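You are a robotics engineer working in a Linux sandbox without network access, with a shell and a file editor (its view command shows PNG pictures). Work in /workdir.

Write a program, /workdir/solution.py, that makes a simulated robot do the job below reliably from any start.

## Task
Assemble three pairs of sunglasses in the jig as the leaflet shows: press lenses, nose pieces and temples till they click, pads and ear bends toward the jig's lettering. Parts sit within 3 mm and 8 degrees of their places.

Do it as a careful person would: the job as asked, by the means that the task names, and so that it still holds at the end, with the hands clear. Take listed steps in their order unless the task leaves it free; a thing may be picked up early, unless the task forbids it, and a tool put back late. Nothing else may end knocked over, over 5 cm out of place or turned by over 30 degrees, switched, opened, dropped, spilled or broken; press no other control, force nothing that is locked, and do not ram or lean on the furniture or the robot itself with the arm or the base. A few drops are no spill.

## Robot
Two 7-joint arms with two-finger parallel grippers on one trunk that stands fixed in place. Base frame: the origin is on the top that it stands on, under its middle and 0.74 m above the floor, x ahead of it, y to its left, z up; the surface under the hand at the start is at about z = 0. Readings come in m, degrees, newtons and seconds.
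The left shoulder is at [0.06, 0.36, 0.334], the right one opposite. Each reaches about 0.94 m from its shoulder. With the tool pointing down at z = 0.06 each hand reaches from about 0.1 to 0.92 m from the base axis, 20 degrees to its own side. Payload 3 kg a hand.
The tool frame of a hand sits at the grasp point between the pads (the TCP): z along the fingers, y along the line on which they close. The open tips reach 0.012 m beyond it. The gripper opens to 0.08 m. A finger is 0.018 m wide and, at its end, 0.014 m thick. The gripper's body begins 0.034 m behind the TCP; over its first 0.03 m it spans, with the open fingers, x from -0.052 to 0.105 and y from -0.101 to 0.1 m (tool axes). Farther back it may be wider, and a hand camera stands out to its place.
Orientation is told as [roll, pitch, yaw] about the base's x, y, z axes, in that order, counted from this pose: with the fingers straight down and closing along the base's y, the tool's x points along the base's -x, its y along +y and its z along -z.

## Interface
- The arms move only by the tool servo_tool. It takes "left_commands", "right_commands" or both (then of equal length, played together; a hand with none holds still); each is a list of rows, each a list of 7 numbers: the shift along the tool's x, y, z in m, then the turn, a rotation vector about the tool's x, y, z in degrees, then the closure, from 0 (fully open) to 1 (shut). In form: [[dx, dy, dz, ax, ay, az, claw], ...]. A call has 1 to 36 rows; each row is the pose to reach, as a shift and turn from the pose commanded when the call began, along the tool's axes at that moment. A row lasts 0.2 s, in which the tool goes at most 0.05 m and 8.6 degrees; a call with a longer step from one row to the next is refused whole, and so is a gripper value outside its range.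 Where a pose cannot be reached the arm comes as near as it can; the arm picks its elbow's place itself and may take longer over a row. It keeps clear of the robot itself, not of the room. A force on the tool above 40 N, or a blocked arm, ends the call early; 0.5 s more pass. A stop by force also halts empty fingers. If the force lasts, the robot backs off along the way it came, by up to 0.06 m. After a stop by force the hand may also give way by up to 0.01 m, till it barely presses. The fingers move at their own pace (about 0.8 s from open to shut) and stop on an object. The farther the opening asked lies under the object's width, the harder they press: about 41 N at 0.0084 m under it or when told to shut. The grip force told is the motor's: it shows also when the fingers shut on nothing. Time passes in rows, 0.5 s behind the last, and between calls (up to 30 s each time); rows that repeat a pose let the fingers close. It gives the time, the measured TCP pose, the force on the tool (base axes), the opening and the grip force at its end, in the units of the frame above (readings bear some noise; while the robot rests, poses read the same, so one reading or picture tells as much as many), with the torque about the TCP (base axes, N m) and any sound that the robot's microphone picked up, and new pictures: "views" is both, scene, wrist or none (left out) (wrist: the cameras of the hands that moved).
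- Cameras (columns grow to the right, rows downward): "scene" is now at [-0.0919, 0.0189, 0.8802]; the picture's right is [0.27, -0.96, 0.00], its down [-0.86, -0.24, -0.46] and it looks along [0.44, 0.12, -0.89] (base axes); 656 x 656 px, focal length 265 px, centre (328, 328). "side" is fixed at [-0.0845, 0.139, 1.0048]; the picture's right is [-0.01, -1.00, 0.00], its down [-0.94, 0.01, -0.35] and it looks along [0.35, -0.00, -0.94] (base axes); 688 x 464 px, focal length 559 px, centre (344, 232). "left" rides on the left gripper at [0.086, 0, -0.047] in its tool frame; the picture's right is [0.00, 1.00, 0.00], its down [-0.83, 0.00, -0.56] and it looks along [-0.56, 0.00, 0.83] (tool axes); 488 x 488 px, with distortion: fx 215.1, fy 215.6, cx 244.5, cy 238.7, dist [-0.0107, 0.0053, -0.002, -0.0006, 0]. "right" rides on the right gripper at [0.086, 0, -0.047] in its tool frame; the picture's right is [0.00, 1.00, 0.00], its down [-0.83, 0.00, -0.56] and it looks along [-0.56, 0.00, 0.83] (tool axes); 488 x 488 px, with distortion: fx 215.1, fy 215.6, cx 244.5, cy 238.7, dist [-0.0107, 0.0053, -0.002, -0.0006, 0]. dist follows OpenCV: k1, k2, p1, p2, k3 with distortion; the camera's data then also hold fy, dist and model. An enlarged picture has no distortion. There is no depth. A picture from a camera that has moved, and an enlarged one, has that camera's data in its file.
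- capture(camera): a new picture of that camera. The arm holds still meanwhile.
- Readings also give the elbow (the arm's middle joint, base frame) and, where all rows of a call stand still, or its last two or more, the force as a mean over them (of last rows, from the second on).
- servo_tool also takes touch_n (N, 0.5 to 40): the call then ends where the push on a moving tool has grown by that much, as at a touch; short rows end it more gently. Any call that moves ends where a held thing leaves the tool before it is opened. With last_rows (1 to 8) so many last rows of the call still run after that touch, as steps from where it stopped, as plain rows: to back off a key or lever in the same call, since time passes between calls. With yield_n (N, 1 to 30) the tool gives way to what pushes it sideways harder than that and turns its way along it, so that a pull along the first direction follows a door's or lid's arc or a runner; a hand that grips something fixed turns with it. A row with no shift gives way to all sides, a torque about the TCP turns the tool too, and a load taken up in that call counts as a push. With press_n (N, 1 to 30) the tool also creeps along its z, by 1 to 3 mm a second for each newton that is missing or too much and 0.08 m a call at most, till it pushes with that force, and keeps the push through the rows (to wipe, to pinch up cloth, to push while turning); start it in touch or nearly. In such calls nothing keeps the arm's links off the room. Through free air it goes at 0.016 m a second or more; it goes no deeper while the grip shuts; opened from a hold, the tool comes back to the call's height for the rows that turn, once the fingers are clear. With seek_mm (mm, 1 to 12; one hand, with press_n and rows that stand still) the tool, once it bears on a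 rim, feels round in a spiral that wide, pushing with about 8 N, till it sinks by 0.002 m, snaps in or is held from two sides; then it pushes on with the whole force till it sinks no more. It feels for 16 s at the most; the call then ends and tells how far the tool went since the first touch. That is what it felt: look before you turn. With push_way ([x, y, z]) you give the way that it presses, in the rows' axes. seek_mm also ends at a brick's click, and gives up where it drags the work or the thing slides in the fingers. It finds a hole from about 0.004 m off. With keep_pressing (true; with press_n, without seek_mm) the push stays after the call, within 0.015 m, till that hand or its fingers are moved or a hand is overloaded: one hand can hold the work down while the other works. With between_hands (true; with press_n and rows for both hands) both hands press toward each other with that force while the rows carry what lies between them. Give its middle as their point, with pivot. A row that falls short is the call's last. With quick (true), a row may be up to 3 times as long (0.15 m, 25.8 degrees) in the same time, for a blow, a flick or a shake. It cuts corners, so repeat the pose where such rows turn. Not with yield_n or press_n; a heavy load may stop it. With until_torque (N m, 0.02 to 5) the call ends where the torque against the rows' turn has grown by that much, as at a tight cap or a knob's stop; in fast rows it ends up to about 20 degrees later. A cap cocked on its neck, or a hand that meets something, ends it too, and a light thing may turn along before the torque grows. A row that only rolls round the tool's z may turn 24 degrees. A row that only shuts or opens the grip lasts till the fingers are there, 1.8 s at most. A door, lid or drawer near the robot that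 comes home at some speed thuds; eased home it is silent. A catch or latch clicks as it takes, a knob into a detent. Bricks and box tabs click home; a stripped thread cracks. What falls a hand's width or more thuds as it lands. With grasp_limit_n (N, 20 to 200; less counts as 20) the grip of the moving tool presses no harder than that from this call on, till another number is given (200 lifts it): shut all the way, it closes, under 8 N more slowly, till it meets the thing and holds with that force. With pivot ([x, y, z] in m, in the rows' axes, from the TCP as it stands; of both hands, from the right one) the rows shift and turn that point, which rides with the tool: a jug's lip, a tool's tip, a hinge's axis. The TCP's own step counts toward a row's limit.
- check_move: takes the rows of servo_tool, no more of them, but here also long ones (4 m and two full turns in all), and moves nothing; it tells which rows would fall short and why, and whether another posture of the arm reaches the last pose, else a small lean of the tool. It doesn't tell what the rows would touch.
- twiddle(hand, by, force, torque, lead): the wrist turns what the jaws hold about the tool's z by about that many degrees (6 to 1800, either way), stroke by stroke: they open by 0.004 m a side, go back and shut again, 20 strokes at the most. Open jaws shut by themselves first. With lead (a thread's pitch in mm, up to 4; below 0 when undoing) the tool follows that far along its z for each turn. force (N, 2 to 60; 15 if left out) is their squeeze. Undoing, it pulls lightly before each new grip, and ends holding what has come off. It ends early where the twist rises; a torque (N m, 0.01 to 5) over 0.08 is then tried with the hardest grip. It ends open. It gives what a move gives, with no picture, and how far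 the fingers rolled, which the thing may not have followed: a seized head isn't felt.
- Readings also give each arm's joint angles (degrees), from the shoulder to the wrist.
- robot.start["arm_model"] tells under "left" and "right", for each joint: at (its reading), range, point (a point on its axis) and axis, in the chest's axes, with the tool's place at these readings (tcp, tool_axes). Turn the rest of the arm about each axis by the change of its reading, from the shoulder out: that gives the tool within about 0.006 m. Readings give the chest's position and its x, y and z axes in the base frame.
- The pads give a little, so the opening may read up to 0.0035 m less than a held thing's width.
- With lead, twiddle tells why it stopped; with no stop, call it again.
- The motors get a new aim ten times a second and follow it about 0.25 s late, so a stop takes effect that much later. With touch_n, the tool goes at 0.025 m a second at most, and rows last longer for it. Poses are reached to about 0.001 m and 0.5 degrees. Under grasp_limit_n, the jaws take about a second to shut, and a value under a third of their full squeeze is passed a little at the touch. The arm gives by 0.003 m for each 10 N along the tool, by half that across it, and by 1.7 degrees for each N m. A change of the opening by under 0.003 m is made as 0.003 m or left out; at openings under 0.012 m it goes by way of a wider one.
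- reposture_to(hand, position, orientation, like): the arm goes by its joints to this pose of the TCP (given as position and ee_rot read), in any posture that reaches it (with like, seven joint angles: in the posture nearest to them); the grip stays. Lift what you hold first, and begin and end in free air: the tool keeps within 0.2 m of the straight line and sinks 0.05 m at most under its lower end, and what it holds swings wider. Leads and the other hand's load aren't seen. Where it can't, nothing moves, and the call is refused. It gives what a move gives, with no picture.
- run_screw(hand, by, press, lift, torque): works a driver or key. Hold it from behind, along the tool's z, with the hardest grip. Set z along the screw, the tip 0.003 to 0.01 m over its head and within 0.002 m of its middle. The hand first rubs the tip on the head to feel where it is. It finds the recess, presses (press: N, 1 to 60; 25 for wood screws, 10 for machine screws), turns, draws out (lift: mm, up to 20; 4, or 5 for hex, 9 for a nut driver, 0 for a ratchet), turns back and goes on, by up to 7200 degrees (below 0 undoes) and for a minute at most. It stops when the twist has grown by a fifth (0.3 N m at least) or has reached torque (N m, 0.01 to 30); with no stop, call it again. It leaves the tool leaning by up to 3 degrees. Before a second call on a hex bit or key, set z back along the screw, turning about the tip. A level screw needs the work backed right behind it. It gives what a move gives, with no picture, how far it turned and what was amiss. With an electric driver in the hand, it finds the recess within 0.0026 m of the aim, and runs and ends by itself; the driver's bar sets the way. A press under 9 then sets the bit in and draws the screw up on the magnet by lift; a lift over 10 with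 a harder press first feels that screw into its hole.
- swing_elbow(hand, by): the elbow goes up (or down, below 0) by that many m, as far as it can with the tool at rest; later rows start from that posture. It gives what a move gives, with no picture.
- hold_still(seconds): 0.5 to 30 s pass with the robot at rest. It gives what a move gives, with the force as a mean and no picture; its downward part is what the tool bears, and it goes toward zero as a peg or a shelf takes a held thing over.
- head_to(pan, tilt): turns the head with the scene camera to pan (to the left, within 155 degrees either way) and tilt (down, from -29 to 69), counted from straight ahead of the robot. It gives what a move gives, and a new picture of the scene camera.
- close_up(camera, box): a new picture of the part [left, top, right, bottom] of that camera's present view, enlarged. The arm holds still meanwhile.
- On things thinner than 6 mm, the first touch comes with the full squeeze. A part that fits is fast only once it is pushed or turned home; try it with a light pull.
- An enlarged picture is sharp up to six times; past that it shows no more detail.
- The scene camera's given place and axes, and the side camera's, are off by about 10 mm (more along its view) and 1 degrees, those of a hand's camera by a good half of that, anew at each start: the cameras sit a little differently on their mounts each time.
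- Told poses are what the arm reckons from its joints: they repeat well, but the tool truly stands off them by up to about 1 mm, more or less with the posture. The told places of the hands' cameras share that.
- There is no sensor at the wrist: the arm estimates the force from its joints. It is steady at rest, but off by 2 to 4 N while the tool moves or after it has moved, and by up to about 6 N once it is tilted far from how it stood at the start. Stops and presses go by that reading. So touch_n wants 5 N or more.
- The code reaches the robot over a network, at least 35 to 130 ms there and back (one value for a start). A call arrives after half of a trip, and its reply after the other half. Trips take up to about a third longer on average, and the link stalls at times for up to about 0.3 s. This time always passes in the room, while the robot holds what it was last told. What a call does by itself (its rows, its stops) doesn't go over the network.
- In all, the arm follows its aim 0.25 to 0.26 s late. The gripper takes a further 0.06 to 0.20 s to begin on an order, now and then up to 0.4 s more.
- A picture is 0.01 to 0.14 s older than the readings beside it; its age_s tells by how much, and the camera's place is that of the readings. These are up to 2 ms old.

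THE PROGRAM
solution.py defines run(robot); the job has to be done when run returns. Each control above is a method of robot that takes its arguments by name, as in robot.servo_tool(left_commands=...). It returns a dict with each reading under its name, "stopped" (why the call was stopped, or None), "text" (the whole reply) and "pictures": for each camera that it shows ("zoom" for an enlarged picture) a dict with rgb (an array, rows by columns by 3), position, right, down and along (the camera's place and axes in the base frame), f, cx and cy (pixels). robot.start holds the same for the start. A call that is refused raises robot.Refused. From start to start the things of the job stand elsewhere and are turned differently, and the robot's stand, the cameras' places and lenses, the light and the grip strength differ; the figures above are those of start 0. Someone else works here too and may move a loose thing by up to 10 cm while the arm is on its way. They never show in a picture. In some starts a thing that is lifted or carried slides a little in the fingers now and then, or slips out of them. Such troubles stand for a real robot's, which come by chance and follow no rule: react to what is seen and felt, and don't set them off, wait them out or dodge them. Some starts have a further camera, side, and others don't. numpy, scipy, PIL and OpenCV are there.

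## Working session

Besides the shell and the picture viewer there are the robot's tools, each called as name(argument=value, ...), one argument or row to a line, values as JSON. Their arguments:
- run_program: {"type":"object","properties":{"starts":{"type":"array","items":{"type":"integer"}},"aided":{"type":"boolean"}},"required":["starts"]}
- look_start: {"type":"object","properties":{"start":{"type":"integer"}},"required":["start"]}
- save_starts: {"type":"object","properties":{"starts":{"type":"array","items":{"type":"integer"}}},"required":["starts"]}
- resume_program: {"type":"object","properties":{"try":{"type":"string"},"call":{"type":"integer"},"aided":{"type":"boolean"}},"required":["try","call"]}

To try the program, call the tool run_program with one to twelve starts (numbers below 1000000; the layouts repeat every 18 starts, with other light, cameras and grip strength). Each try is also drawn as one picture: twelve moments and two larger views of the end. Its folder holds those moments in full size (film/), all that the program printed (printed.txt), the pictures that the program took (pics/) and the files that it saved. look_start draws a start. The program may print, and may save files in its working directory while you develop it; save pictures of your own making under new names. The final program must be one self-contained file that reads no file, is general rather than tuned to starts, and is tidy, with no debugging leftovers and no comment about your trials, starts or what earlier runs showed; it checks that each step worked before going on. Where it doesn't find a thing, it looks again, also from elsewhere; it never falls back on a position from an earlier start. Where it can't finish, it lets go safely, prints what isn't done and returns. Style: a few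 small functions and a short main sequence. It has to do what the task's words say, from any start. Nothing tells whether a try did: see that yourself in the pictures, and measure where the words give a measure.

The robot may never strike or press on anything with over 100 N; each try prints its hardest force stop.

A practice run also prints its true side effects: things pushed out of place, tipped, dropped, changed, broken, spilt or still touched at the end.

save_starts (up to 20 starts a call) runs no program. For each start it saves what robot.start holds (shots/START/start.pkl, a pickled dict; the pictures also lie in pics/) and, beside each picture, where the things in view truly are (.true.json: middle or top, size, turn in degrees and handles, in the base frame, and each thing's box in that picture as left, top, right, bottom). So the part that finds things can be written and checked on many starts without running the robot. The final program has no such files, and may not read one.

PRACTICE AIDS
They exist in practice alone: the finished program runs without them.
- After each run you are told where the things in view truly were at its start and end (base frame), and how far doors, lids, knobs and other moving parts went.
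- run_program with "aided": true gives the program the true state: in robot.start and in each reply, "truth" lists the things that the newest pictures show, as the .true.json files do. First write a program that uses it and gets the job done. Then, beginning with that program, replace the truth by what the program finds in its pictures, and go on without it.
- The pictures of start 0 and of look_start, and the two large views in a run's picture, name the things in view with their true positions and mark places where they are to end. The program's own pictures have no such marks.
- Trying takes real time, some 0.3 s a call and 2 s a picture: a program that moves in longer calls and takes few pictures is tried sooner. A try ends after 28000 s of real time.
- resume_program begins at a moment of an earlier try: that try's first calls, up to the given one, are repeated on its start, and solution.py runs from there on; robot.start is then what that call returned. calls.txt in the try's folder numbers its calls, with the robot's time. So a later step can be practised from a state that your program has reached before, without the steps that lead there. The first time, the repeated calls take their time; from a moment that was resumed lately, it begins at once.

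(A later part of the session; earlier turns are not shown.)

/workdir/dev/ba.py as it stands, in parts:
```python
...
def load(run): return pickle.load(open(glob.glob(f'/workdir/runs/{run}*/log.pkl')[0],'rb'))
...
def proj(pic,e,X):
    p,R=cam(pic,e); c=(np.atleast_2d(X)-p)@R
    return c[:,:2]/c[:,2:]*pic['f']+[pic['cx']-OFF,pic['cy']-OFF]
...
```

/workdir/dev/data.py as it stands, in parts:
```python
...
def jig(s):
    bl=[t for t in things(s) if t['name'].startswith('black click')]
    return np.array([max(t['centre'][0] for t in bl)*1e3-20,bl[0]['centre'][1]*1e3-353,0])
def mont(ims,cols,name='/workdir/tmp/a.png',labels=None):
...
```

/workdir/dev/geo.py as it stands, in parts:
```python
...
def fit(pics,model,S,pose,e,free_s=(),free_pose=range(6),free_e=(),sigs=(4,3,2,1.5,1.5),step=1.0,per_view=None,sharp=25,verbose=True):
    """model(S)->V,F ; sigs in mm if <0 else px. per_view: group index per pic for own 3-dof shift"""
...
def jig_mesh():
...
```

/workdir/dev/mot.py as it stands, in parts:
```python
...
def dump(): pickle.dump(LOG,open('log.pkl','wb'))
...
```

```bash
cd /workdir; cat dev/mot.py
```

```text
"""Development motion layer (mm, 4x4 poses)."""
import pickle, itertools, numpy as np, cv2
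from scipy.spatial.transform import Rotation as Rot
np.set_printoptions(suppress=True,linewidth=170,precision=2)
def frame(xyz=(0,0,0), rot=None):
    T=np.eye(4); T[:3,3]=xyz
    if rot is not None: T[:3,:3]=rot
    return T
def shift(x=0,y=0,z=0): return frame((x,y,z))
def turn(axis,deg): return frame(rot=Rot.from_euler(axis,deg,degrees=True).as_matrix())
inv=np.linalg.inv
DOWN=np.diag([-1.,1,-1,1])
def apply(T,P): return np.asarray(P)@T[:3,:3].T+T[:3,3]
def twist(T): return np.r_[T[:3,3],Rot.from_matrix(T[:3,:3]).as_rotvec(degrees=True)]
def untwist(v): return frame(v[:3],Rot.from_rotvec(np.array(v[3:]),degrees=True).as_matrix())
def rpy(T): return Rot.from_matrix((T@DOWN)[:3,:3]).as_euler('xyz',degrees=True)
class Chain:
    def __init__(s,start,name):
        m=start['arm_model'][name]; chest=frame(np.array(start['chest position'])*1e3,np.array(start['chest axes']).T)
        s.P=apply(chest,np.array(m['point'])*1e3); A=np.array(m['axis'])@chest[:3,:3].T; s.A=A/np.linalg.norm(A,axis=1)[:,None]
        s.tool=chest@frame(np.array(m['tcp'])*1e3,Rot.from_matrix(np.array(m['tool_axes']).T).as_matrix()); s.at=np.array(m['at']); s.lo,s.hi=np.array(m['range']).T
        s.sg=np.sign(s.A[0,2])
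    def fk(s,Q):
        n=len(Q); R=np.tile(np.eye(3),(n,1,1)); t=np.zeros((n,3)); ps=[];ax=[]
        Rs=Rot.from_rotvec((s.A*np.radians(Q-s.at)[:,:,None]).reshape(-1,3)).as_matrix().reshape(n,7,3,3)
        for i in range(7):
            ps.append(R@s.P[i]+t); ax.append(R@s.A[i]); R=R@Rs[:,i]; t=ps[-1]-R@s.P[i]
        return R@s.tool[:3,3]+t,R@s.tool[:3,:3],np.stack(ps,1),np.stack(ax,1)
    def solve(s,T,Q,margin=5,its=50):
        Q=Q.copy(); lo,hi=s.lo+margin,s.hi-margin; free=np.ones_like(Q)
        for it in range(its):
            x,R,ps,ax=s.fk(Q); e=np.c_[T[:3,3]-x,200*Rot.from_matrix(T[:3,:3]@R.transpose(0,2,1)).as_rotvec()]
            J=np.concatenate([np.cross(ax,x[:,None]-ps),200*ax],2)
            W=np.tile([1,1,.3,1,1,1,1.],(len(Q),1))
            for _ in range(2):
                Jw=J*W[:,:,None]
                dq=np.degrees((Jw@np.linalg.solve(Jw.transpose(0,2,1)@J+100*np.eye(6),e[:,:,None]))[:,:,0])
                W=W*np.where(((Q<=lo)&(dq<0))|((Q>=hi)&(dq>0)),0.001,1)
            Q=np.clip(Q+dq*np.minimum(1,20/(np.abs(dq).max(1,keepdims=True)+1e-9)),lo,hi)
        return Q,np.abs(e).max(1)<1,ps
    def seeds(s,T):
        az=np.degrees(np.arctan2(T[1,3]-s.P[0,1],T[0,3]-s.P[0,0]))*s.sg; yaw=np.degrees(np.arctan2(-T[0,1],T[1,1]))*s.sg
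        Q=np.array([[az,10,q3,130,q5,q6,0] for q3,q5,q6 in[(0,0,40),(25,0,40),(-25,0,40),(0,70,15),(0,-70,15),(0,150,-15),(0,-150,-15),(30,130,-15),(-30,-130,-15),(-30,130,-15),(30,-130,-15)]],float)
        best=None
        R=s.fk(Q)[1]; d=np.degrees(np.arctan2(-R[:,0,1],R[:,1,1]))*s.sg
        Q[:,6]=(d-yaw+225)%360-225
        return Q
    def postures(s,T,margin=5):
        Q,ok,ps=s.solve(T,s.seeds(T),margin)
        Q,ps=Q[ok],ps[ok]
        cost=np.abs(Q[:,4])/100+np.abs(Q[:,2])/60+(np.maximum(0,15-np.minimum(Q-s.lo,s.hi-Q))/8).sum(1)
        o=np.argsort(cost); return Q[o],cost[o],ps[o]
CAM=np.array([86,0,-47.]); ALONG=np.array([-0.562,0,0.827]); CDOWN=np.array([-0.827,0,-0.562])
LOG=[]; TXT=[]
def say(*a):
    t=' '.join(str(x) for x in a); TXT.append(t); open('log.txt','a').write(t+'\n')
def dump(): pickle.dump(LOG,open('log.pkl','wb'))
class Arm:
    def __init__(s,robot,name,model=None):
        s.r,s.n=robot,name; s.chain=Chain(model or robot.start,name); s.read(robot.start); s.cmd=s.T.copy(); s.claw=0.
    def read(s,r):
        s.last=r; n=s.n
        s.T=frame(np.array(r[n+'_position'])*1e3,Rot.from_euler('xyz',r[n+'_ee_rot'],degrees=True).as_matrix())@DOWN
        s.q=np.array(r[n+'_joint angles']); s.width=r[n+'_gripper_width']*1e3; s.F=np.array(r[n+'_contact_force']); s.grip=r[n+'_finger_force']
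        return r
    def note(s,what,goal=None):
        r=s.last; extra=[l for l in r['text'].split('\n') if not l.startswith(('left_','right_','t:','chest','head','truth','left joints','right joints','stopped in'))]
        say('%.1f'%r['t'],s.n[0],what,s.T[:3,3],rpy(s.T),'' if goal is None else 'err %s'%twist(inv(goal)@s.T),'F',s.F,'w %.1f g %.0f'%(s.width,s.grip),'q',s.q.round().astype(int),' | '.join(e for e in extra if not e.startswith('stops so'))[:300],(r['stopped'] or '').split('): ')[-1][:45])
    def rows(s,poses,what='rows',**kw):
        rows=[[*(v[:3]/1e3),*v[3:],s.claw] for v in (twist(inv(s.cmd)@T) for T in poses)]
        r=s.read(s.r.servo_tool(**{s.n+'_commands':[[float(v) for v in row] for row in rows]},**kw))
        s.cmd=s.T.copy() if r['stopped'] or kw.get('press_n') or 'out of reach' in r['text'] else poses[-1].copy()
        s.note(what,poses[-1]); return r
    def move(s,goal,step=35,hold=1,what='move',**kw):
        v=twist(inv(s.cmd)@goal); n=int(max(1,np.ceil(np.linalg.norm(v[:3])/step),np.ceil(np.linalg.norm(v[3:])/7)))
        n=min(n,36-hold)
        return s.rows([s.cmd@untwist(v*k/n) for k in range(1,n+1)]+[goal]*hold,what,**kw)
    def settle(s,goal,tol=0.15,n=3):
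        for _ in range(n):
            e=twist(inv(goal)@s.T)
            if np.abs(e[:3]).max()<tol and np.abs(e[3:]).max()<tol: return
            s.cmd=s.T.copy(); s.move(goal,what='settle')
    def jaws(s,width,**kw):
        s.claw=float(np.clip(1-width/80,0,1)); return s.rows([s.cmd]*2,'jaws',**kw)
    def repost(s,T,like=None):
        if like is None: like=s.chain.postures(T)[0][0]
        s.read(s.r.reposture_to(hand=s.n,position=[float(v) for v in T[:3,3]/1e3],orientation=[float(v) for v in rpy(T)],like=[float(v) for v in like]))
        s.cmd=T.copy(); s.note('repost %s'%np.round(like).astype(int),T)
    def goto(s,T,z=260):
        up=s.top(s.T,s.q[None],z)[0]
        if up[2,3]>s.T[2,3]+5: s.move(shift(z=up[2,3]-s.T[2,3])@s.cmd)
        H,q=s.top(T,s.chain.postures(T)[0][:1],z)
        x=s.chain.fk(s.q+np.linspace(0,1,12)[:,None]*(q[0]-s.q))[0]; say('path z',x[:,2].round())
        s.repost(H,q[0])
        if T[2,3]<H[2,3]: s.move(T)
    def top(s,T,q,z):
        H=T
        while H[2,3]<z-5:
            N=shift(z=min(20,z-H[2,3]))@H; q2,ok,_=s.chain.solve(N,q,6,10)
            if not ok[0] or np.abs(q2-q).max()>12: break
            H,q=N,q2
        return H,q
    def view(s,X,dist,yaw=0,pitch=0):
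        R=turn('z',yaw)@turn('y',pitch)@DOWN
        return frame(np.array(X)-R[:3,:3]@(CAM+ALONG*dist))@R
    def snap(s,box=None,tag='',camera=None):
        c=camera or s.n
        if box is None: r=s.r.capture(camera=c); pic=r['pictures'][c]
        else: r=s.r.close_up(camera=c,box=[int(b) for b in box]); pic=r['pictures']['zoom']
        LOG.append(dict(pic=pic,tag=tag,hand=c,T=s.T.copy(),last={k:v for k,v in s.last.items() if k not in('pictures','text')},truth=r.get('truth')))
        return pic
    def zoom(s,X,z,tag=''):
        c=apply(inv(s.T),X)-CAM; u=244.5+215*c[1]/(c@ALONG); v=238.7+215*(c@CDOWN)/(c@ALONG); h=244/z
        u=np.clip(u,h,488-h); v=np.clip(v,h,488-h)
        return s.snap([u-h,v-h,u+h,v+h],tag)
def true_jig(robot):
    bl=[t for t in robot.start['truth'] if t['name'].startswith('black click')]
    return np.array([max(t['centre'][0] for t in bl)*1e3-20,bl[0]['centre'][1]*1e3-353,0])

def truth(robot,name,near=None,camera='side'):
    T=[t for t in robot.capture(camera=camera)['truth'] if name in t['name']]
    if near is not None: T.sort(key=lambda t:np.linalg.norm(np.array(t['centre'][:2])*1e3-near[:2]))
    if not T: say('TRUTH none',name); return None
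    t=T[0]; say('TRUTH',t['name'],t['centre'],t['yaw'],t['tilt'],t['foot_top_z']); return t
```

```bash
cd /workdir; cat dev/geo.py; cat dev/data.py; cat dev/collect.py
```

```text
"""Development only: meshes, edge sampling, joint fit of pose / hand-eye / shape."""
import numpy as np, cv2
np.set_printoptions(suppress=True,linewidth=160)
from scipy.spatial.transform import Rotation as Rot
from scipy.optimize import least_squares
from scipy.ndimage import map_coordinates
from ba import *
def rect(cx,cy,hx,hy,z): return np.array([[cx-hx,cy-hy,z],[cx+hx,cy-hy,z],[cx+hx,cy+hy,z],[cx-hx,cy+hy,z]],float)
def oval(cx,cy,a,b,z,n=48,p=2,off=0):
    t=np.arange(n)*2*np.pi/n; c,s=np.cos(t),np.sin(t)
    r=(np.abs(c)**p+np.abs(s)**p)**(-1/p)
    P=np.c_[a*r*c,b*r*s]
    N=np.c_[np.sign(c)*np.abs(c)**(p-1)/a,np.sign(s)*np.abs(s)**(p-1)/b]; N/=np.linalg.norm(N,axis=1)[:,None]
    return np.c_[P+off*N+[cx,cy],np.full(n,z)]
def loft(rings,closed=False):
    """rings CCW, going up on the outside. returns V, F"""
    n=len(rings[0]); V=np.vstack(rings); F=[]; m=len(rings)
    for k in range(m if closed else m-1):
        a,b=k*n,((k+1)%m)*n
        for i in range(n):
            j=(i+1)%n; F+=[(a+i,a+j,b+j),(a+i,b+j,b+i)]
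    if not closed:
        V=np.vstack([V,rings[0].mean(0),rings[-1].mean(0)])
        for i in range(n):
            j=(i+1)%n; F+=[(m*n,j,i),(m*n+1,(m-1)*n+i,(m-1)*n+j)]
    return V,np.array(F)
def box(x0,x1,y0,y1,z0,z1): return loft([rect((x0+x1)/2,(y0+y1)/2,abs(x1-x0)/2,abs(y1-y0)/2,z) for z in (z0,z1)])
def join(parts):
    V=[];F=[];o=0
    for v,f in parts: V.append(v);F.append(f+o);o+=len(v)
    return np.vstack(V),np.vstack(F)
def edges(F):
    D={}
    for k,f in enumerate(F):
        for i in range(3): D.setdefault(tuple(sorted((f[i],f[(i+1)%3]))),[]).append(k)
    return np.array([(*e,*fs) for e,fs in D.items() if len(fs)==2])
def samples(V,F,E,eye,step,sharp=25,eps=0.15):
    """V in mm; eye in model frame. returns (a,b,t)"""
    T=V[F]; N=np.cross(T[:,1]-T[:,0],T[:,2]-T[:,0]); N/=np.linalg.norm(N,axis=1)[:,None]+1e-12
    face=((eye-T[:,0])*N).sum(1)>0
    f1,f2=face[E[:,2]],face[E[:,3]]
    sh=(N[E[:,2]]*N[E[:,3]]).sum(1)<np.cos(np.radians(sharp))
    e=E[(f1!=f2)|(sh&f1)]
    ln=np.linalg.norm(V[e[:,0]]-V[e[:,1]],axis=1); cum=np.r_[0,np.cumsum(ln)]
    s=np.arange(step/2,cum[-1],step); k=np.searchsorted(cum,s)-1
    a,b,t=e[k,0],e[k,1],(s-cum[k])/ln[k]
    P=V[a]+(V[b]-V[a])*t[:,None]-eye
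    M=np.linalg.inv((T[face]-eye).transpose(0,2,1)).astype(np.float32)
    ok=np.ones(len(P),bool)
    for i in range(0,len(P),500):
        Pi=P[i:i+500]; lam=M@Pi.T.astype(np.float32)
        ok[i:i+500]=~((lam.min(1)>-1e-6)&(lam.sum(1)>1+eps/np.linalg.norm(Pi,axis=1))).any(0)
    return a[ok],b[ok],t[ok]
def place(pose,V): return V*1e-3@Rot.from_rotvec(pose[3:]).as_matrix().T+pose[:3]
def eye_of(pic,e,pose): return Rot.from_rotvec(pose[3:]).as_matrix().T@(cam(pic,e)[0]-pose[:3])*1e3
def draw(pic,e,pose,V,F,sc=2,step=0.5,col=(0,255,255),im=None,sharp=25):
    a,b,t=samples(V,F,edges(F),eye_of(pic,e,pose),step,sharp)
    uv=proj(pic,e,place(pose,V[a]+(V[b]-V[a])*t[:,None]))
    if im is None: im=cv2.resize(pic['rgb'],None,fx=sc,fy=sc,interpolation=cv2.INTER_CUBIC)
    q=np.round((uv+.5)*sc-.5).astype(int); ok=(q>=0).all(1)&(q<im.shape[0]).all(1)
    im[q[ok,1],q[ok,0]]=col
    return im
def match(pic,uv,n,w,sig):
    if 'blur' not in pic: pic['blur']=cv2.GaussianBlur(np.sqrt(pic['rgb'].astype(np.float32)),(0,0),1.0)
    t=np.arange(-w,w+.1,.5); Q=(uv[:,None]+n[:,None]*t[:,None]).astype(np.float32)
    I=cv2.remap(pic['blur'],Q,None,cv2.INTER_CUBIC,borderMode=cv2.BORDER_REPLICATE)
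    g=np.linalg.norm(I[:,2:]-I[:,:-2],axis=2); t=t[1:-1]
    pk=(g[:,1:-1]>=g[:,:-2])&(g[:,1:-1]>g[:,2:])
    sc=pk*np.minimum(g[:,1:-1],0.6)*np.exp(-t[1:-1]**2/(2*sig**2)); k=sc.argmax(1)+1; i=np.arange(len(k))
    d=0.5*0.5*(g[i,k-1]-g[i,k+1])/np.minimum(g[i,k-1]-2*g[i,k]+g[i,k+1],-1e-9)
    return t[k]+np.clip(d,-.5,.5), np.clip((sc.max(1)-0.06)/0.3,0,1)
def fit(pics,model,S,pose,e,free_s=(),free_pose=range(6),free_e=(),sigs=(4,3,2,1.5,1.5),step=1.0,per_view=None,sharp=25,verbose=True):
    """model(S)->V,F ; sigs in mm if <0 else px. per_view: group index per pic for own 3-dof shift"""
    S=dict(S); pose=np.array(pose,float); e=np.array(e,float); fs,fp,fe=list(free_s),list(free_pose),list(free_e)
    ng=0 if per_view is None else max(per_view)+1; sh=np.zeros((max(ng,1),6))
    def unpack(x):
        s=dict(S); s.update({k:x[i] for i,k in enumerate(fs)}); p=pose.copy(); ee=e.copy()
        p[fp]=x[len(fs):len(fs)+len(fp)]*1e-3; ee[fe]=x[len(fs)+len(fp):len(fs)+len(fp)+len(fe)]*1e-3
        return s,p,ee,(x[len(x)-6*ng:].reshape(-1,6)*1e-3 if ng else sh)
    x=np.r_[[S[k] for k in fs],pose[fp]*1e3,e[fe]*1e3,np.zeros(6*ng)]; x0=x.copy()
    E=edges(model(S)[1]); G=per_view if ng else [0]*len(pics)
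    for sig in sigs:
        s,p,ee,d=unpack(x); V,F=model(s); obs=[]
        for pic,g in zip(pics,G):
            a,b,t=samples(V,F,E,eye_of(pic,ee,p),step,sharp)
            P=V[a]+(V[b]-V[a])*t[:,None]; uv=proj(pic,ee+d[g],place(p,P))
            tn=proj(pic,ee+d[g],place(p,P+(V[b]-V[a])*1e-3))-uv; n=tn[:,::-1]*[1,-1]/np.linalg.norm(tn,axis=1)[:,None]
            ok=(uv>4).all(1)&(uv<484).all(1)
            if 'mask' in pic: ok[ok]=pic['mask'][uv[ok,1].astype(int),uv[ok,0].astype(int)]
            if ok.sum()<3: continue
            sg=sig if sig>0 else -sig*1e-3*pic['f']/np.linalg.norm(cam(pic,ee)[0]-p[:3])
            off,w=match(pic,uv[ok],n[ok],int(2.5*sg+2),sg)
            obs.append((pic,g,a[ok],b[ok],t[ok],uv[ok]+n[ok]*off[:,None],n[ok],w,sg))
        def res(x):
            s,p,ee,d=unpack(x); W=place(p,model(s)[0] if fs else V)
            r=[((proj(pic,ee+d[g],W[a]+(W[b]-W[a])*t[:,None])-q)*n).sum(1)*np.sqrt(w)/sg*2 for pic,g,a,b,t,q,n,w,sg in obs]
            return np.concatenate(r+[(x-x0)[:len(fs)]*0.3,(d*[2e3,2e3,2e3,1e3,1e3,1e3]).ravel()])
        r0=res(x); J=np.array([(res(x+1e-3*u)-r0)/1e-3 for u in np.eye(len(x))]).T; dx=np.zeros(len(x)); nm=len(r0)-len(fs)-d.size
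        for _ in range(10):
            r=r0+J@dx; w=1/(1+r**2); w[nm:]=1
            dx=-np.linalg.solve((J.T*w)@J+1e-3*np.eye(len(x)),(J.T*w)@r0)
        x=x+dx
    s,p,ee,d=unpack(x)
    if verbose:
        print('med res',np.mean(np.minimum(np.abs(r),2)).round(3),'pose',(p[:3]*1e3).round(2),np.degrees(p[3:]).round(2),'e',(ee[:3]*1e3).round(2),np.degrees(ee[3:]).round(3),{k:round(float(s[k]),2) for k in fs})
        if ng: print(np.c_[d[:,:3]*1e3,np.degrees(d[:,3:])].round(2))
    return s,p,ee,d
def mont(ims,cols,name='/workdir/tmp/a.png'):
    h=max(i.shape[0] for i in ims); w=max(i.shape[1] for i in ims); rows=(len(ims)+cols-1)//cols
    M=np.zeros((rows*h,cols*w,3),np.uint8)
    for k,i in enumerate(ims): M[k//cols*h:k//cols*h+i.shape[0],k%cols*w:k%cols*w+i.shape[1]]=i
    cv2.imwrite(name,M[:,:,::-1])

def prism_y(prof,y0,y1):
    """profile in (x,z) extruded along y"""
    P=np.array(prof,float); A=np.sum(P[:,0]*np.roll(P[:,1],-1)-P[:,1]*np.roll(P[:,0],-1))
    if A>0: P=P[::-1]
    return loft([np.c_[P[:,0],np.full(len(P),y),P[:,1]] for y in sorted((y0,y1))])
def prism_x(prof,x0,x1):
    P=np.array(prof,float); A=np.sum(P[:,0]*np.roll(P[:,1],-1)-P[:,1]*np.roll(P[:,0],-1))
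    if A<0: P=P[::-1]
    return loft([np.c_[np.full(len(P),x),P[:,0],P[:,1]] for x in sorted((x0,x1))])
def jig_mesh():
    P=[box(-117.4,117.4,-97.4,97.4,0,8)]
    for k in(-72,0,72):
        P.append(box(k-16,k+18,-76,76,8,13))
        for s in(-1,1):
            P.append(loft([oval(k+8,s*88,6,6,z,24) for z in (7,8.5)]))
            P.append(prism_x([(s*y,z) for y,z in[(77,8),(77,20.4),(74.3,20.4),(71.8,17.4),(71.8,8)]],k+8-12,k+8+12))
            for t in(-1,1):
                P.append(prism_y([(k+8+t*x,z) for x,z in[(12,8),(12,20.4),(9.35,20.4),(6.85,17.4),(6.85,8)]],s*64.4,s*71.9))
    return join(P)
def front_mesh(a,b,p):
    P=[]
    for s in(-1,1):
        P.append(loft([oval(0,s*33,a,b,z,48,p,o) for o,z in[(3.2,0),(4,1.1),(4,5.5),(3.3,6.4),(1.5,6.4),(.3,4.7),(.3,2.6),(-1.3,2.6),(-1.3,.5),(-1,0)]],True))
        P.append(loft([rect(8,s*66.5,a_,b_,z) for a_,b_,z in[(6.5,5,0),(6.5,5,12.4),(4.55,3.05,12.4),(3.15,1.65,10.9),(3.15,1.65,3)]]))
    P.append(box(4,12,-10,10,1.5,5.4))
    P.append(loft([oval(8,0,r,r,z,16) for r,z in[(1.8,4),(1.8,9.8),(.9,10.8)]]))
    return join(P)
def fixed(pic,e):
    p=dict(pic); pos,R=cam(p,e); p.update(position=pos,right=R[:,0],down=R[:,1],along=R[:,2]); return p
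import pickle,glob,json,cv2,numpy as np
def load(s):
    L=pickle.load(open(glob.glob(f'/workdir/runs/01[67]_start{s}/log.pkl')[0],'rb'))
    for l in L: l['pic']['rgb']=cv2.imdecode(l['pic'].pop('jpg'),1)
    return L
def things(s):
    seen={}
    for f in glob.glob(f'/workdir/shots/{s}/pics/*.true.json'):
        for t in json.load(open(f))['things']: seen[(t['name'],tuple(t['centre']))]=t
    return list(seen.values())
def jig(s):
    bl=[t for t in things(s) if t['name'].startswith('black click')]
    return np.array([max(t['centre'][0] for t in bl)*1e3-20,bl[0]['centre'][1]*1e3-353,0])
def mont(ims,cols,name='/workdir/tmp/a.png',labels=None):
    h=max(i.shape[0] for i in ims); w=max(i.shape[1] for i in ims); rows=(len(ims)+cols-1)//cols
    M=np.zeros((rows*h,cols*w,3),np.uint8)
    for k,i in enumerate(ims):
        i=np.ascontiguousarray(i if i.ndim==3 else np.dstack([i]*3)).copy()
        if labels: cv2.putText(i,str(labels[k]),(2,12),0,0.42,(255,255,0),1)
        M[k//cols*h:k//cols*h+i.shape[0],k%cols*w:k%cols*w+i.shape[1]]=i
    cv2.imwrite(name,M[:,:,::-1])
import sys; sys.path.insert(0,'/workdir/dev')
from mot import *
def run(robot):
    try: main(robot)
    finally:
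        for l in LOG: l['pic']['jpg']=cv2.imencode('.png',l['pic'].pop('rgb'))[1]; l['last']={k:v for k,v in l['last'].items() if k not in('truth','arm_model')}
        dump()
def go(A,T):
    try: A.repost(T)
    except A.r.Refused:
        say('split'); q=A.chain.postures(T)[0][0]; m=(q+A.q)/2; x,R,_,_=A.chain.fk(m[None]); A.repost(frame(x[0],R[0]),m); A.repost(T,q)
def park(A): go(A,shift(350,-360*A.chain.sg,700)@DOWN)
def cam_at(c,yaw,pitch):
    R=turn('z',yaw)@turn('y',pitch)@DOWN
    return frame(np.array(c)-R[:3,:3]@CAM)@R
def main(robot):
    L, R = Arm(robot, 'left'), Arm(robot, 'right')
    J=true_jig(robot); say('J',J)
    for A in (L,R): A.move(shift(z=450-A.T[2,3])@A.cmd)
    park(L); park(R)
    for A in (R,L):
        sg=A.chain.sg
        go(A,cam_at([450,-100*sg,560],0,34)); A.snap([0,0,488,488],'over')
        for yaw,pitch in [(0,34),(-30,0),(60,5),(150,10),(60,-12),(110,20)]:
            T=A.view(J+[0,0,13],290,yaw*sg,pitch)
            if not len(A.chain.postures(T)[0]): say('skip'); continue
            try: go(A,T)
            except robot.Refused: say('refused',T[:3,3],yaw); continue
            A.snap([114,90,374,350],'jig')
        A.jaws(30); A.snap([164,280,324,440],'finger'); A.jaws(80)
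        for dy in (-330,-110,110,330):
            if (J[1]+dy<30)!=(sg>0): continue
            try: go(A,cam_at(J+[60,dy,400],0,34))
            except robot.Refused: say('refused station',dy); continue
            for v in (110,230,350):
                for u in (64,184,304,424): A.snap([u-62,v-62,u+62,v+62],f'tile{dy}')
        park(A)
```

```bash
cd /workdir; cat dev/ba.py; cat tmp/logm.py; cat tmp/lg.sh; cat tmp/k4.py; cat tmp/t6.py; tail -20 runs/014_start7/calls.txt; ls runs/014_start7; python -c "
import pickle
L=pickle.load(open('runs/014_start7/log.pkl','rb'))
for i,l in enumerate(L): print(i,l['tag'],l['hand'],l['T'][:3,3].round(1),l['pic']['f'], 'other' in l)"
```

```text
"""Development only: hand-eye calibration from SIFT matches, rectified views."""
import pickle,glob,numpy as np,cv2,itertools
from scipy.spatial.transform import Rotation as Rot
from scipy.optimize import least_squares
def load(run): return pickle.load(open(glob.glob(f'/workdir/runs/{run}*/log.pkl')[0],'rb'))
def told(pic):
    R=np.array([pic['right'],pic['down'],pic['along']]).T
    u,_,vt=np.linalg.svd(R); return np.array(pic['position']),u@vt
def cam(pic,e):
    p,R=told(pic); return p+R@e[:3], R@Rot.from_rotvec(e[3:6]).as_matrix()
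def norm(pic,uv):
    uv=np.atleast_2d(np.array(uv,float))
    K=np.array([[pic['f'],0,pic['cx']-OFF],[0,pic.get('fy',pic['f']),pic['cy']-OFF],[0,0,1]])
    n=cv2.undistortPoints(uv[:,None],K,np.array(pic.get('dist',np.zeros(5)),float))[:,0]
    return np.c_[n,np.ones(len(n))]
OFF=0.5
def proj(pic,e,X):
    p,R=cam(pic,e); c=(np.atleast_2d(X)-p)@R
    return c[:,:2]/c[:,2:]*pic['f']+[pic['cx']-OFF,pic['cy']-OFF]
def onplane(pic,e,uv,z):
    p,R=cam(pic,e); d=norm(pic,uv)@R.T
    return p+d*((z-p[2])/d[:,2])[:,None]
def ortho(pic,e,c,z,half,res):
    n=np.round(2*np.array(half)/res).astype(int)
    gx=c[0]+half[0]-(np.arange(n[0])+.5)*res; gy=c[1]+half[1]-(np.arange(n[1])+.5)*res
    X=np.stack([*np.meshgrid(gx,gy,indexing='ij'),np.full(n,z)],-1).reshape(-1,3)
    uv=proj(pic,e,X).reshape(*n,2).astype(np.float32)
    return cv2.remap(pic['rgb'],uv,None,cv2.INTER_CUBIC),uv
def grid(im,c,half,res,step,o=(0,0)):
    im=im.copy(); ov=im.copy()
    for ax in (0,1):
        lo,hi=c[ax]-half[ax]-o[ax],c[ax]+half[ax]-o[ax]
        for k in range(int(np.ceil(lo/step)),int(hi/step)+1):
            t=int(round((hi-k*step)/res-.5))
            if ax==0: cv2.line(ov,(0,t),(im.shape[1],t),(0,255,255),1); cv2.putText(im,'%g'%round(k*step*1e3,1),(0,t-1),0,0.35,(255,255,255)); 
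            else: cv2.line(ov,(t,0),(t,im.shape[0]),(0,255,255),1); cv2.putText(im,'%g'%round(k*step*1e3,1),(t+1,10),0,0.35,(255,255,255))
    return cv2.addWeighted(im,0.8,ov,0.2,0)
def tri(obs,e):
    A=np.zeros((3,3)); b=np.zeros(3)
    for pic,uv in obs:
        p,R=cam(pic,e); d=(norm(pic,uv)@R.T)[0]; d/=np.linalg.norm(d)
        M=np.eye(3)-np.outer(d,d); A+=M; b+=M@p
    return np.linalg.solve(A,b)
import sys,cv2,numpy as np,pickle
# logm.py run out cols scale idx...
run,out,cols,sc=sys.argv[1],sys.argv[2],int(sys.argv[3]),float(sys.argv[4])
import glob
L=pickle.load(open(glob.glob(f'runs/{run}*/log.pkl')[0],'rb'))
ims=[]
idx=[]
for a in sys.argv[5:]:
    if '-' in a: x,y=a.split('-'); idx+=list(range(int(x),int(y)+1))
    elif a.isdigit(): idx.append(int(a))
    else: idx+=[i for i,l in enumerate(L) if l['tag']==a]
for i in idx:
    im=L[i]['pic']['rgb'][:,:,::-1].copy()
    im=cv2.resize(im,None,fx=sc,fy=sc,interpolation=cv2.INTER_CUBIC if sc>1 else cv2.INTER_AREA)
    cv2.putText(im,f"{i} {L[i]['tag']}",(3,14),0,0.5,(0,255,255),1)
    ims.append(im)
h=max(i.shape[0] for i in ims); w=max(i.shape[1] for i in ims)
rows=(len(ims)+cols-1)//cols
M=np.zeros((rows*h,cols*w,3),np.uint8)
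for k,i in enumerate(ims): M[k//cols*h:k//cols*h+i.shape[0],k%cols*w:k%cols*w+i.shape[1]]=i
cv2.imwrite(out,M)
#!/bin/bash
# lg.sh run from to : compact log
sed -n "${2:-1},${3:-999}p" runs/$1*/log.txt | grep -v ' repost \[' | sed -E 's/ q \[[^]]*\]//; s/ +/ /g; s/\[ /[/g; s/ \]/]/g; s/stopped in row [0-9]+ \((left|right) hand\): //; s/the force on the tool changed by as much as was asked;/TOUCH/' | cut -c1-${4:-200}
import sys; sys.path.insert(0,'dev')
from mot import *
S=pickle.load(open('shots/0/start.pkl','rb'))
C={n:Chain(S,n) for n in('left','right')}
def cost(c,T,up):
    Q,k,ps=c.postures(T,4)
    if not len(Q): return None
    Q2,ok,ps2=c.solve(shift(z=up)@T,Q,3,15)
    ok&=np.abs(Q2-Q).max(1)<35
    if not ok.any(): return None
    i=np.argmax(ok); return k[i],Q[i]
for J in [(315,270),(365,220),(315,170),(365,120)]:
    print('J',J)
    for k,(rx,row) in enumerate(zip(range(-100,101,40),(0,0,72,72,-72,-72))):
        o=f' t{k}'
        for side in(1,-1):
            res=[]
            for n in C:
                best=None;oks=[]
                for flip in(0,180):
                    for t in range(-20,51,10):
                        G=turn('y',t)@turn('z',flip)@DOWN
                        a=cost(C[n],shift(J[0]+rx,J[1]+345,120)@turn('z',-90)@G,40)
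                        b=a and cost(C[n],shift(J[0]+row+3,J[1]+side*66.5,125)@G,30)
                        if b:
                            c=a[0]+b[0]+abs(t)/20
                            if best is None or c<best[0]: best=(c,flip,t,a[1][4],b[1][4])
                if best: res.append('%s c%.1f f%d t%d q5 %.0f %.0f'%(n[0],*best))
            o+=f' | {side:+d} '+' ; '.join(res)
        print(o,flush=True)
import sys; sys.path.insert(0,'dev')
from geo import *
L=load('003'); jm=jig_mesh()
idx=[i for i,l in enumerate(L[:34]) if 'dist' not in l['pic'] and l['tag']!='lens']; G=[i//4 if i<28 else 7+(i-28)//2 for i in idx]
_,jp,e,d=pickle.load(open('tmp/jig003.pkl','rb'))
_,jp,e,d=fit([L[i]['pic'] for i in idx],lambda S:jm,{},jp,e,free_e=range(6),sigs=(-1,-.6,-.4,2,1.5),step=1.5,per_view=G)
def nose(S):
    g=type('o',(),S)
    P=[loft([oval(0,0,r,r,z,24) for r,z in[(g.r,0),(g.r,g.h),(g.cr,g.h),(g.br,g.cz),(g.br,g.h-g.cz),(g.cr,0)]],True)]
    for s in(-1,1):
        V,F=loft([oval(-g.wc,0,g.wl-o,g.wt-o,z,32,8) for o,z in[(.8,g.w0),(0,g.w0+.8),(0,g.w1-.8),(.8,g.w1)]])
        P.append(((V+[0,s*g.wy,0])@Rot.from_euler('z',s*g.ang,degrees=True).as_matrix(),F))
    return join(P)
S=dict(r=5.5,h=10,cr=3.3,br=1.95,cz=8.7,wc=10.5,wl=7,wt=1.8,w0=0,w1=10,wy=2.9,ang=20)
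pics=[fixed(L[i]['pic'],e+d[G[idx.index(i)]]) for i in (29,31,33,3,7,11,19,23)]
z=np.zeros(6)
X=tri([(pics[0],(261,240)),(pics[1],(257,254))],z); print(X)
pose=np.r_[X[:2],jp[2]+0.0085,0,0,np.radians(42)]
S,pose,_,_=fit(pics,nose,S,pose,z,free_s=['wy','ang','wc'],free_pose=[0,1,2,5],sigs=(-1,-.7,-.5,-.5),step=.5,sharp=38)
S,pose,_,_=fit(pics,nose,S,pose,z,free_s=S,free_pose=[0,1,2,5],sigs=(-.5,-.4,-.3,-.2,-.2),step=.5,sharp=38)
mont([draw(p,z,pose,*nose(S),sc=2,step=.15,sharp=38)[100:700,150:650] for p in pics[:3]],3)
225 246.8 s reposture_to
226 246.9 s close_up
227 247.0 s close_up
228 247.1 s close_up
229 247.2 s close_up
230 247.3 s close_up
231 249.1 s reposture_to
232 249.1 s close_up
233 249.2 s close_up
234 249.2 s close_up
235 249.3 s close_up
236 249.4 s close_up
237 251.2 s reposture_to
238 251.2 s close_up
239 251.3 s close_up
240 251.4 s close_up
241 251.4 s close_up
242 251.5 s close_up
243 254.7 s reposture_to
244 256.9 s reposture_to
calls.txt
film
film.png
log.pkl
log.txt
pics
printed.txt
solution.py
0 t_down right [305.2 366.2 118.8] 319.4 False
1 t_shut right [305.2 366.2 118.8] 319.4 False
2 t_lift right [305.3 367.2 168.9] 319.4 False
3 t_lift right [305.3 367.2 168.9] 1279.0 False
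4 temple180 left [380.3  88.1 375.8] 426.6 True
5 temple180 left [380.3  88.1 375.8] 1294.8 True
6 temple180 left [380.3  88.1 375.8] 1280.3 True
7 temple180 left [380.3  88.1 375.8] 1060.6 True
8 own180 right [379.6 -20.2 400.1] 1279.0 False
9 temple135 left [380.3  88.1 375.8] 426.6 True
10 temple135 left [380.3  88.1 375.8] 1294.8 True
11 temple135 left [380.3  88.1 375.8] 1280.3 True
12 temple135 left [380.3  88.1 375.8] 1060.6 True
13 own135 right [379.9 -20.  399.8] 1279.0 False
14 temple90 left [380.3  88.1 375.8] 426.6 True
15 temple90 left [380.3  88.1 375.8] 1294.8 True
16 temple90 left [380.3  88.1 375.8] 1280.3 True
17 temple90 left [380.3  88.1 375.8] 1060.6 True
18 own90 right [380.1 -20.  400. ] 1279.0 False
```

View /workdir/start0/pics/000_side.png

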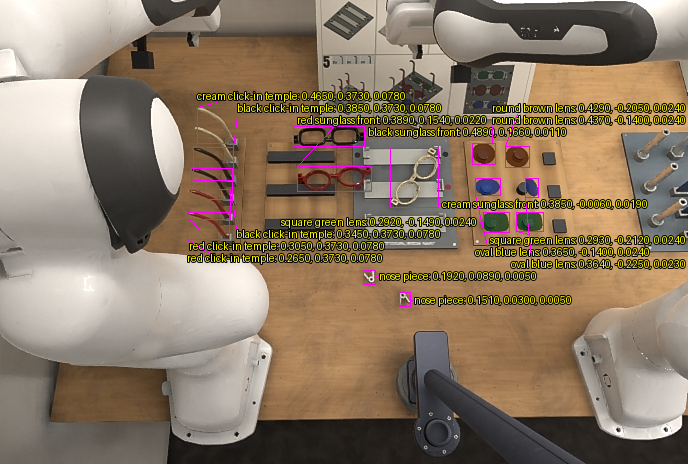

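```bash
cd /workdir; python tmp/logm.py 014 tmp/a.png 4 0.8 4-7 9-12 14-17; cat runs/014_start7/solution.py; tmp/lg.sh 014
```

```text
import sys; sys.path.insert(0,'/workdir/dev')
from mot import *
def run(robot):
    try: main(robot)
    finally: dump()
def hand(A,tag,z=10,k=2.0): A.zoom(apply(A.T,[0,0,z]),k,tag)
def main(robot):
    S=pickle.load(open('/workdir/shots/7/start.pkl','rb'))
    L, R = Arm(robot, 'left',S), Arm(robot, 'right',S)
    J=np.array([365,20,0.]); L.claw=1
    L.goto(shift(350,360,700)@DOWN)
    R.jaws(24)
    F=shift(J[0]-60,J[1]+347,119)@turn('z',-90)@turn('y',-3); G=turn('z',180)@DOWN
    R.goto(F@shift(z=50)@G,200); R.move(F@G,step=10,touch_n=5); hand(R,'t_down',50,1.5)
    R.jaws(0,grasp_limit_n=200); hand(R,'t_shut',50,1.5)
    R.move(shift(z=50)@R.cmd,step=5); hand(R,'t_lift',50,1.5);hand(R,'t_lift',110,6)
    X=np.array([380,-20,400.])
    R.move(shift(0,-120,20)@R.cmd); R.goto(frame(X)@turn('z',180)@DOWN,250)
    L.jaws(80); L.goto(shift(400,330,420)@DOWN); L.goto(L.view(X-[0,0,80],200,-90,-50))
    for yaw in (180,135,90):
        R.goto(frame(X)@turn('z',yaw)@DOWN)
        for z,k in ((50,2),(105,6),(60,6),(-10,5)):
            L.zoom(X-[0,0,z],k,f'temple{yaw}'); LOG[-1]['other']=R.T.copy()
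        hand(R,f'own{yaw}',110,6)
    L.goto(shift(400,330,420)@DOWN); L.goto(shift(350,360,700)@DOWN)
path z [480. 503. 526. 549. 570. 591. 611. 631. 649. 667. 684. 700.]
222.0 r jaws [400. 99.7 259.9] [0. 0. 90.] err [0.2 -0.1 -0.1 0. 0. 0.1] F [-0.5 -0.8 -0.1] w 23.9 g 0 
path z [260. 261. 260. 257. 253. 249. 243. 236. 228. 220. 210. 200.]
225.5 r move [304.7 369.5 169.] [0.2 2.8 90.1] err [0.12 0.3 -0.06 -0.19 -0.2 -0.1] F [-1. -0.4 0.4] w 23.9 g 0 
228.3 r move [305.2 366.2 118.8] [0.2 2.8 90.1] err [0.79 -0.2 0.24 -0.19 -0.2 -0.1] F [-0.8 -0.5 1.6] w 23.9 g 0 
229.7 r jaws [305.2 366.2 118.8] [0.2 2.8 90.1] err [0.79 -0.2 0.24 -0.19 -0.2 -0.1] F [-0.7 -0.4 1.8] w 4.6 g 37 
232.7 r move [305.3 367.2 168.9] [0.2 2.8 90.1] err [-0.2 -0.3 0.09 -0.19 -0.2 -0.1] F [0.1 0. -0.5] w 4.6 g 37 
234.4 r move [305.2 246.8 188.8] [0. 3.2 90.1] err [0.19 -0.2 0.21 0.01 0.2 -0.1] F [-1.3 0.8 0.] w 4.6 g 37 
235.5 r move [305.2 246.7 249.1] [0. 3.2 90.1] err [0.3 -0.2 -0.08 0.01 0.2 -0.1] F [-0.8 -0.9 0.6] w 4.6 g 37 
path z [250. 269. 288. 305. 321. 337. 350. 363. 374. 384. 393. 400.]
240.7 l jaws [349.7 360.1 700.] [0. -0.1 0.] err [0.3 0.1 0. 0. -0.1 0.] F [0.6 -0.2 -2.5] w 80.2 g 0 
path z [700. 679. 656. 633. 608. 583. 557. 530. 503. 476. 448. 420.]
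path z [420. 412. 406. 401. 398. 395. 392. 390. 387. 384. 380. 376.]
path z [400. 400. 400. 400. 400. 400. 400. 400. 400. 400. 400. 400.]
path z [400. 400. 400. 400. 400. 400. 400. 400. 400. 400. 400. 400.]
path z [400. 400. 400. 400. 400. 400. 400. 400. 400. 400. 400. 400.]
path z [375. 380. 384. 387. 390. 392. 395. 398. 402. 406. 412. 420.]
path z [420. 448. 475. 503. 530. 557. 583. 608. 633. 656. 679. 700.]
```

View /workdir/tmp/a.png

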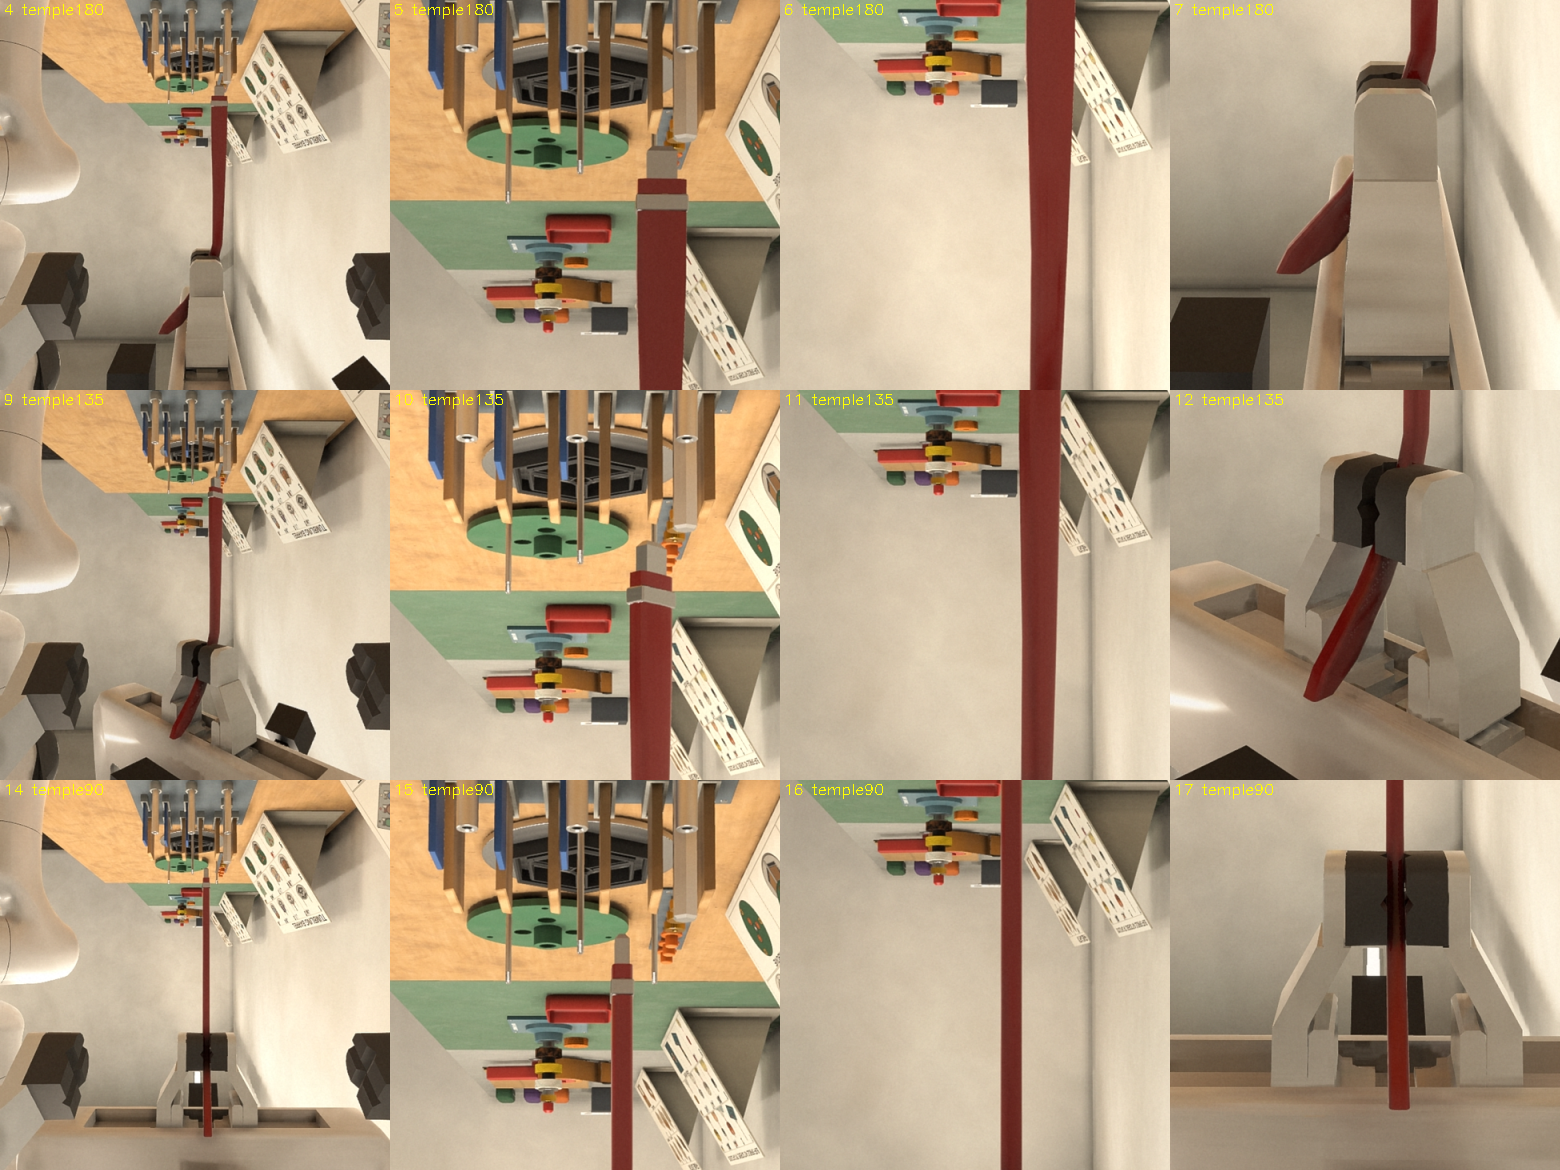

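```bash
cd /workdir; cat > tmp/t8.py <<'E'
import sys; sys.path.insert(0,'dev')
from geo import *
import data, pickle
D=data.load(7); J=data.jig(7); jm=jig_mesh(); E={}
for h in('left','right'):
    pics=[l['pic'] for l in D if l['hand']==h and l['tag']=='jig']
    _,jp,e,d=fit(pics,lambda S:jm,{},np.r_[J*1e-3,0,0,0],np.zeros(6),free_e=range(6),sigs=(-6,-4,-3,-2,-1,-.6,-.4),step=2)
    E[h]=e
pickle.dump(E,open('tmp/e7.pkl','wb'))
L=load('014'); ims=[]
def rect_(l,x0,x1,z0,z1,res,y):
    T=l['other']; gx=np.arange(x0,x1,res)+res/2; gz=np.arange(z0,z1,res)+res/2
    X=np.stack([*np.meshgrid(gx,[y],gz,indexing='ij')],-1)[:,0].transpose(1,0,2)
    W=(X@T[:3,:3].T+T[:3,3])*1e-3
    uv=proj(l['pic'],E['left'],W.reshape(-1,3)).reshape(*W.shape[:2],2).astype(np.float32)
    im=cv2.remap(l['pic']['rgb'],uv,None,cv2.INTER_CUBIC); ov=im.copy()
    for x in range(int(np.ceil(x0/5))*5,int(x1)+1,5): cv2.line(ov,(int((x-x0)/res),0),(int((x-x0)/res),9999),(0,255,255),1); cv2.putText(im,str(x),(int((x-x0)/res)+1,10),0,.35,(0,0,255))
    for z in range(int(np.ceil(z0/5))*5,int(z1)+1,5): cv2.line(ov,(0,int((z-z0)/res)),(9999,int((z-z0)/res)),(0,255,255),1); cv2.putText(im,str(z),(0,int((z-z0)/res)-1),0,.35,(0,0,255))
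    return cv2.addWeighted(im,.75,ov,.25,0)
print(L[4]['other'].round(2))
ims=[rect_(L[7],-30,25,-35,35,.08,-2),rect_(L[6],-5,20,25,95,.08,-2),rect_(L[5],-5,20,80,125,.052,-2)]
mont([np.hstack([cv2.copyMakeBorder(i,0,875-len(i),0,5,0) for i in ims])],1)
E
python tmp/t8.py
```

```text
med res 0.897 pose [364.92  21.32  -0.02] [0.07 0.03 0.46] e [-7.62  0.3  -5.62] [-0.302  0.122 -0.3  ] {}
med res 0.486 pose [364.91  20.37   4.04] [ 0.43 -0.15 -2.46] e [ 6.84  2.91 -5.25] [-0.645 -1.83   1.909] {}
[[  1.    0.    0.  379.6]
 [  0.   -1.    0.  -20.2]
 [  0.    0.   -1.  400.1]
 [  0.    0.    0.    1. ]]
```

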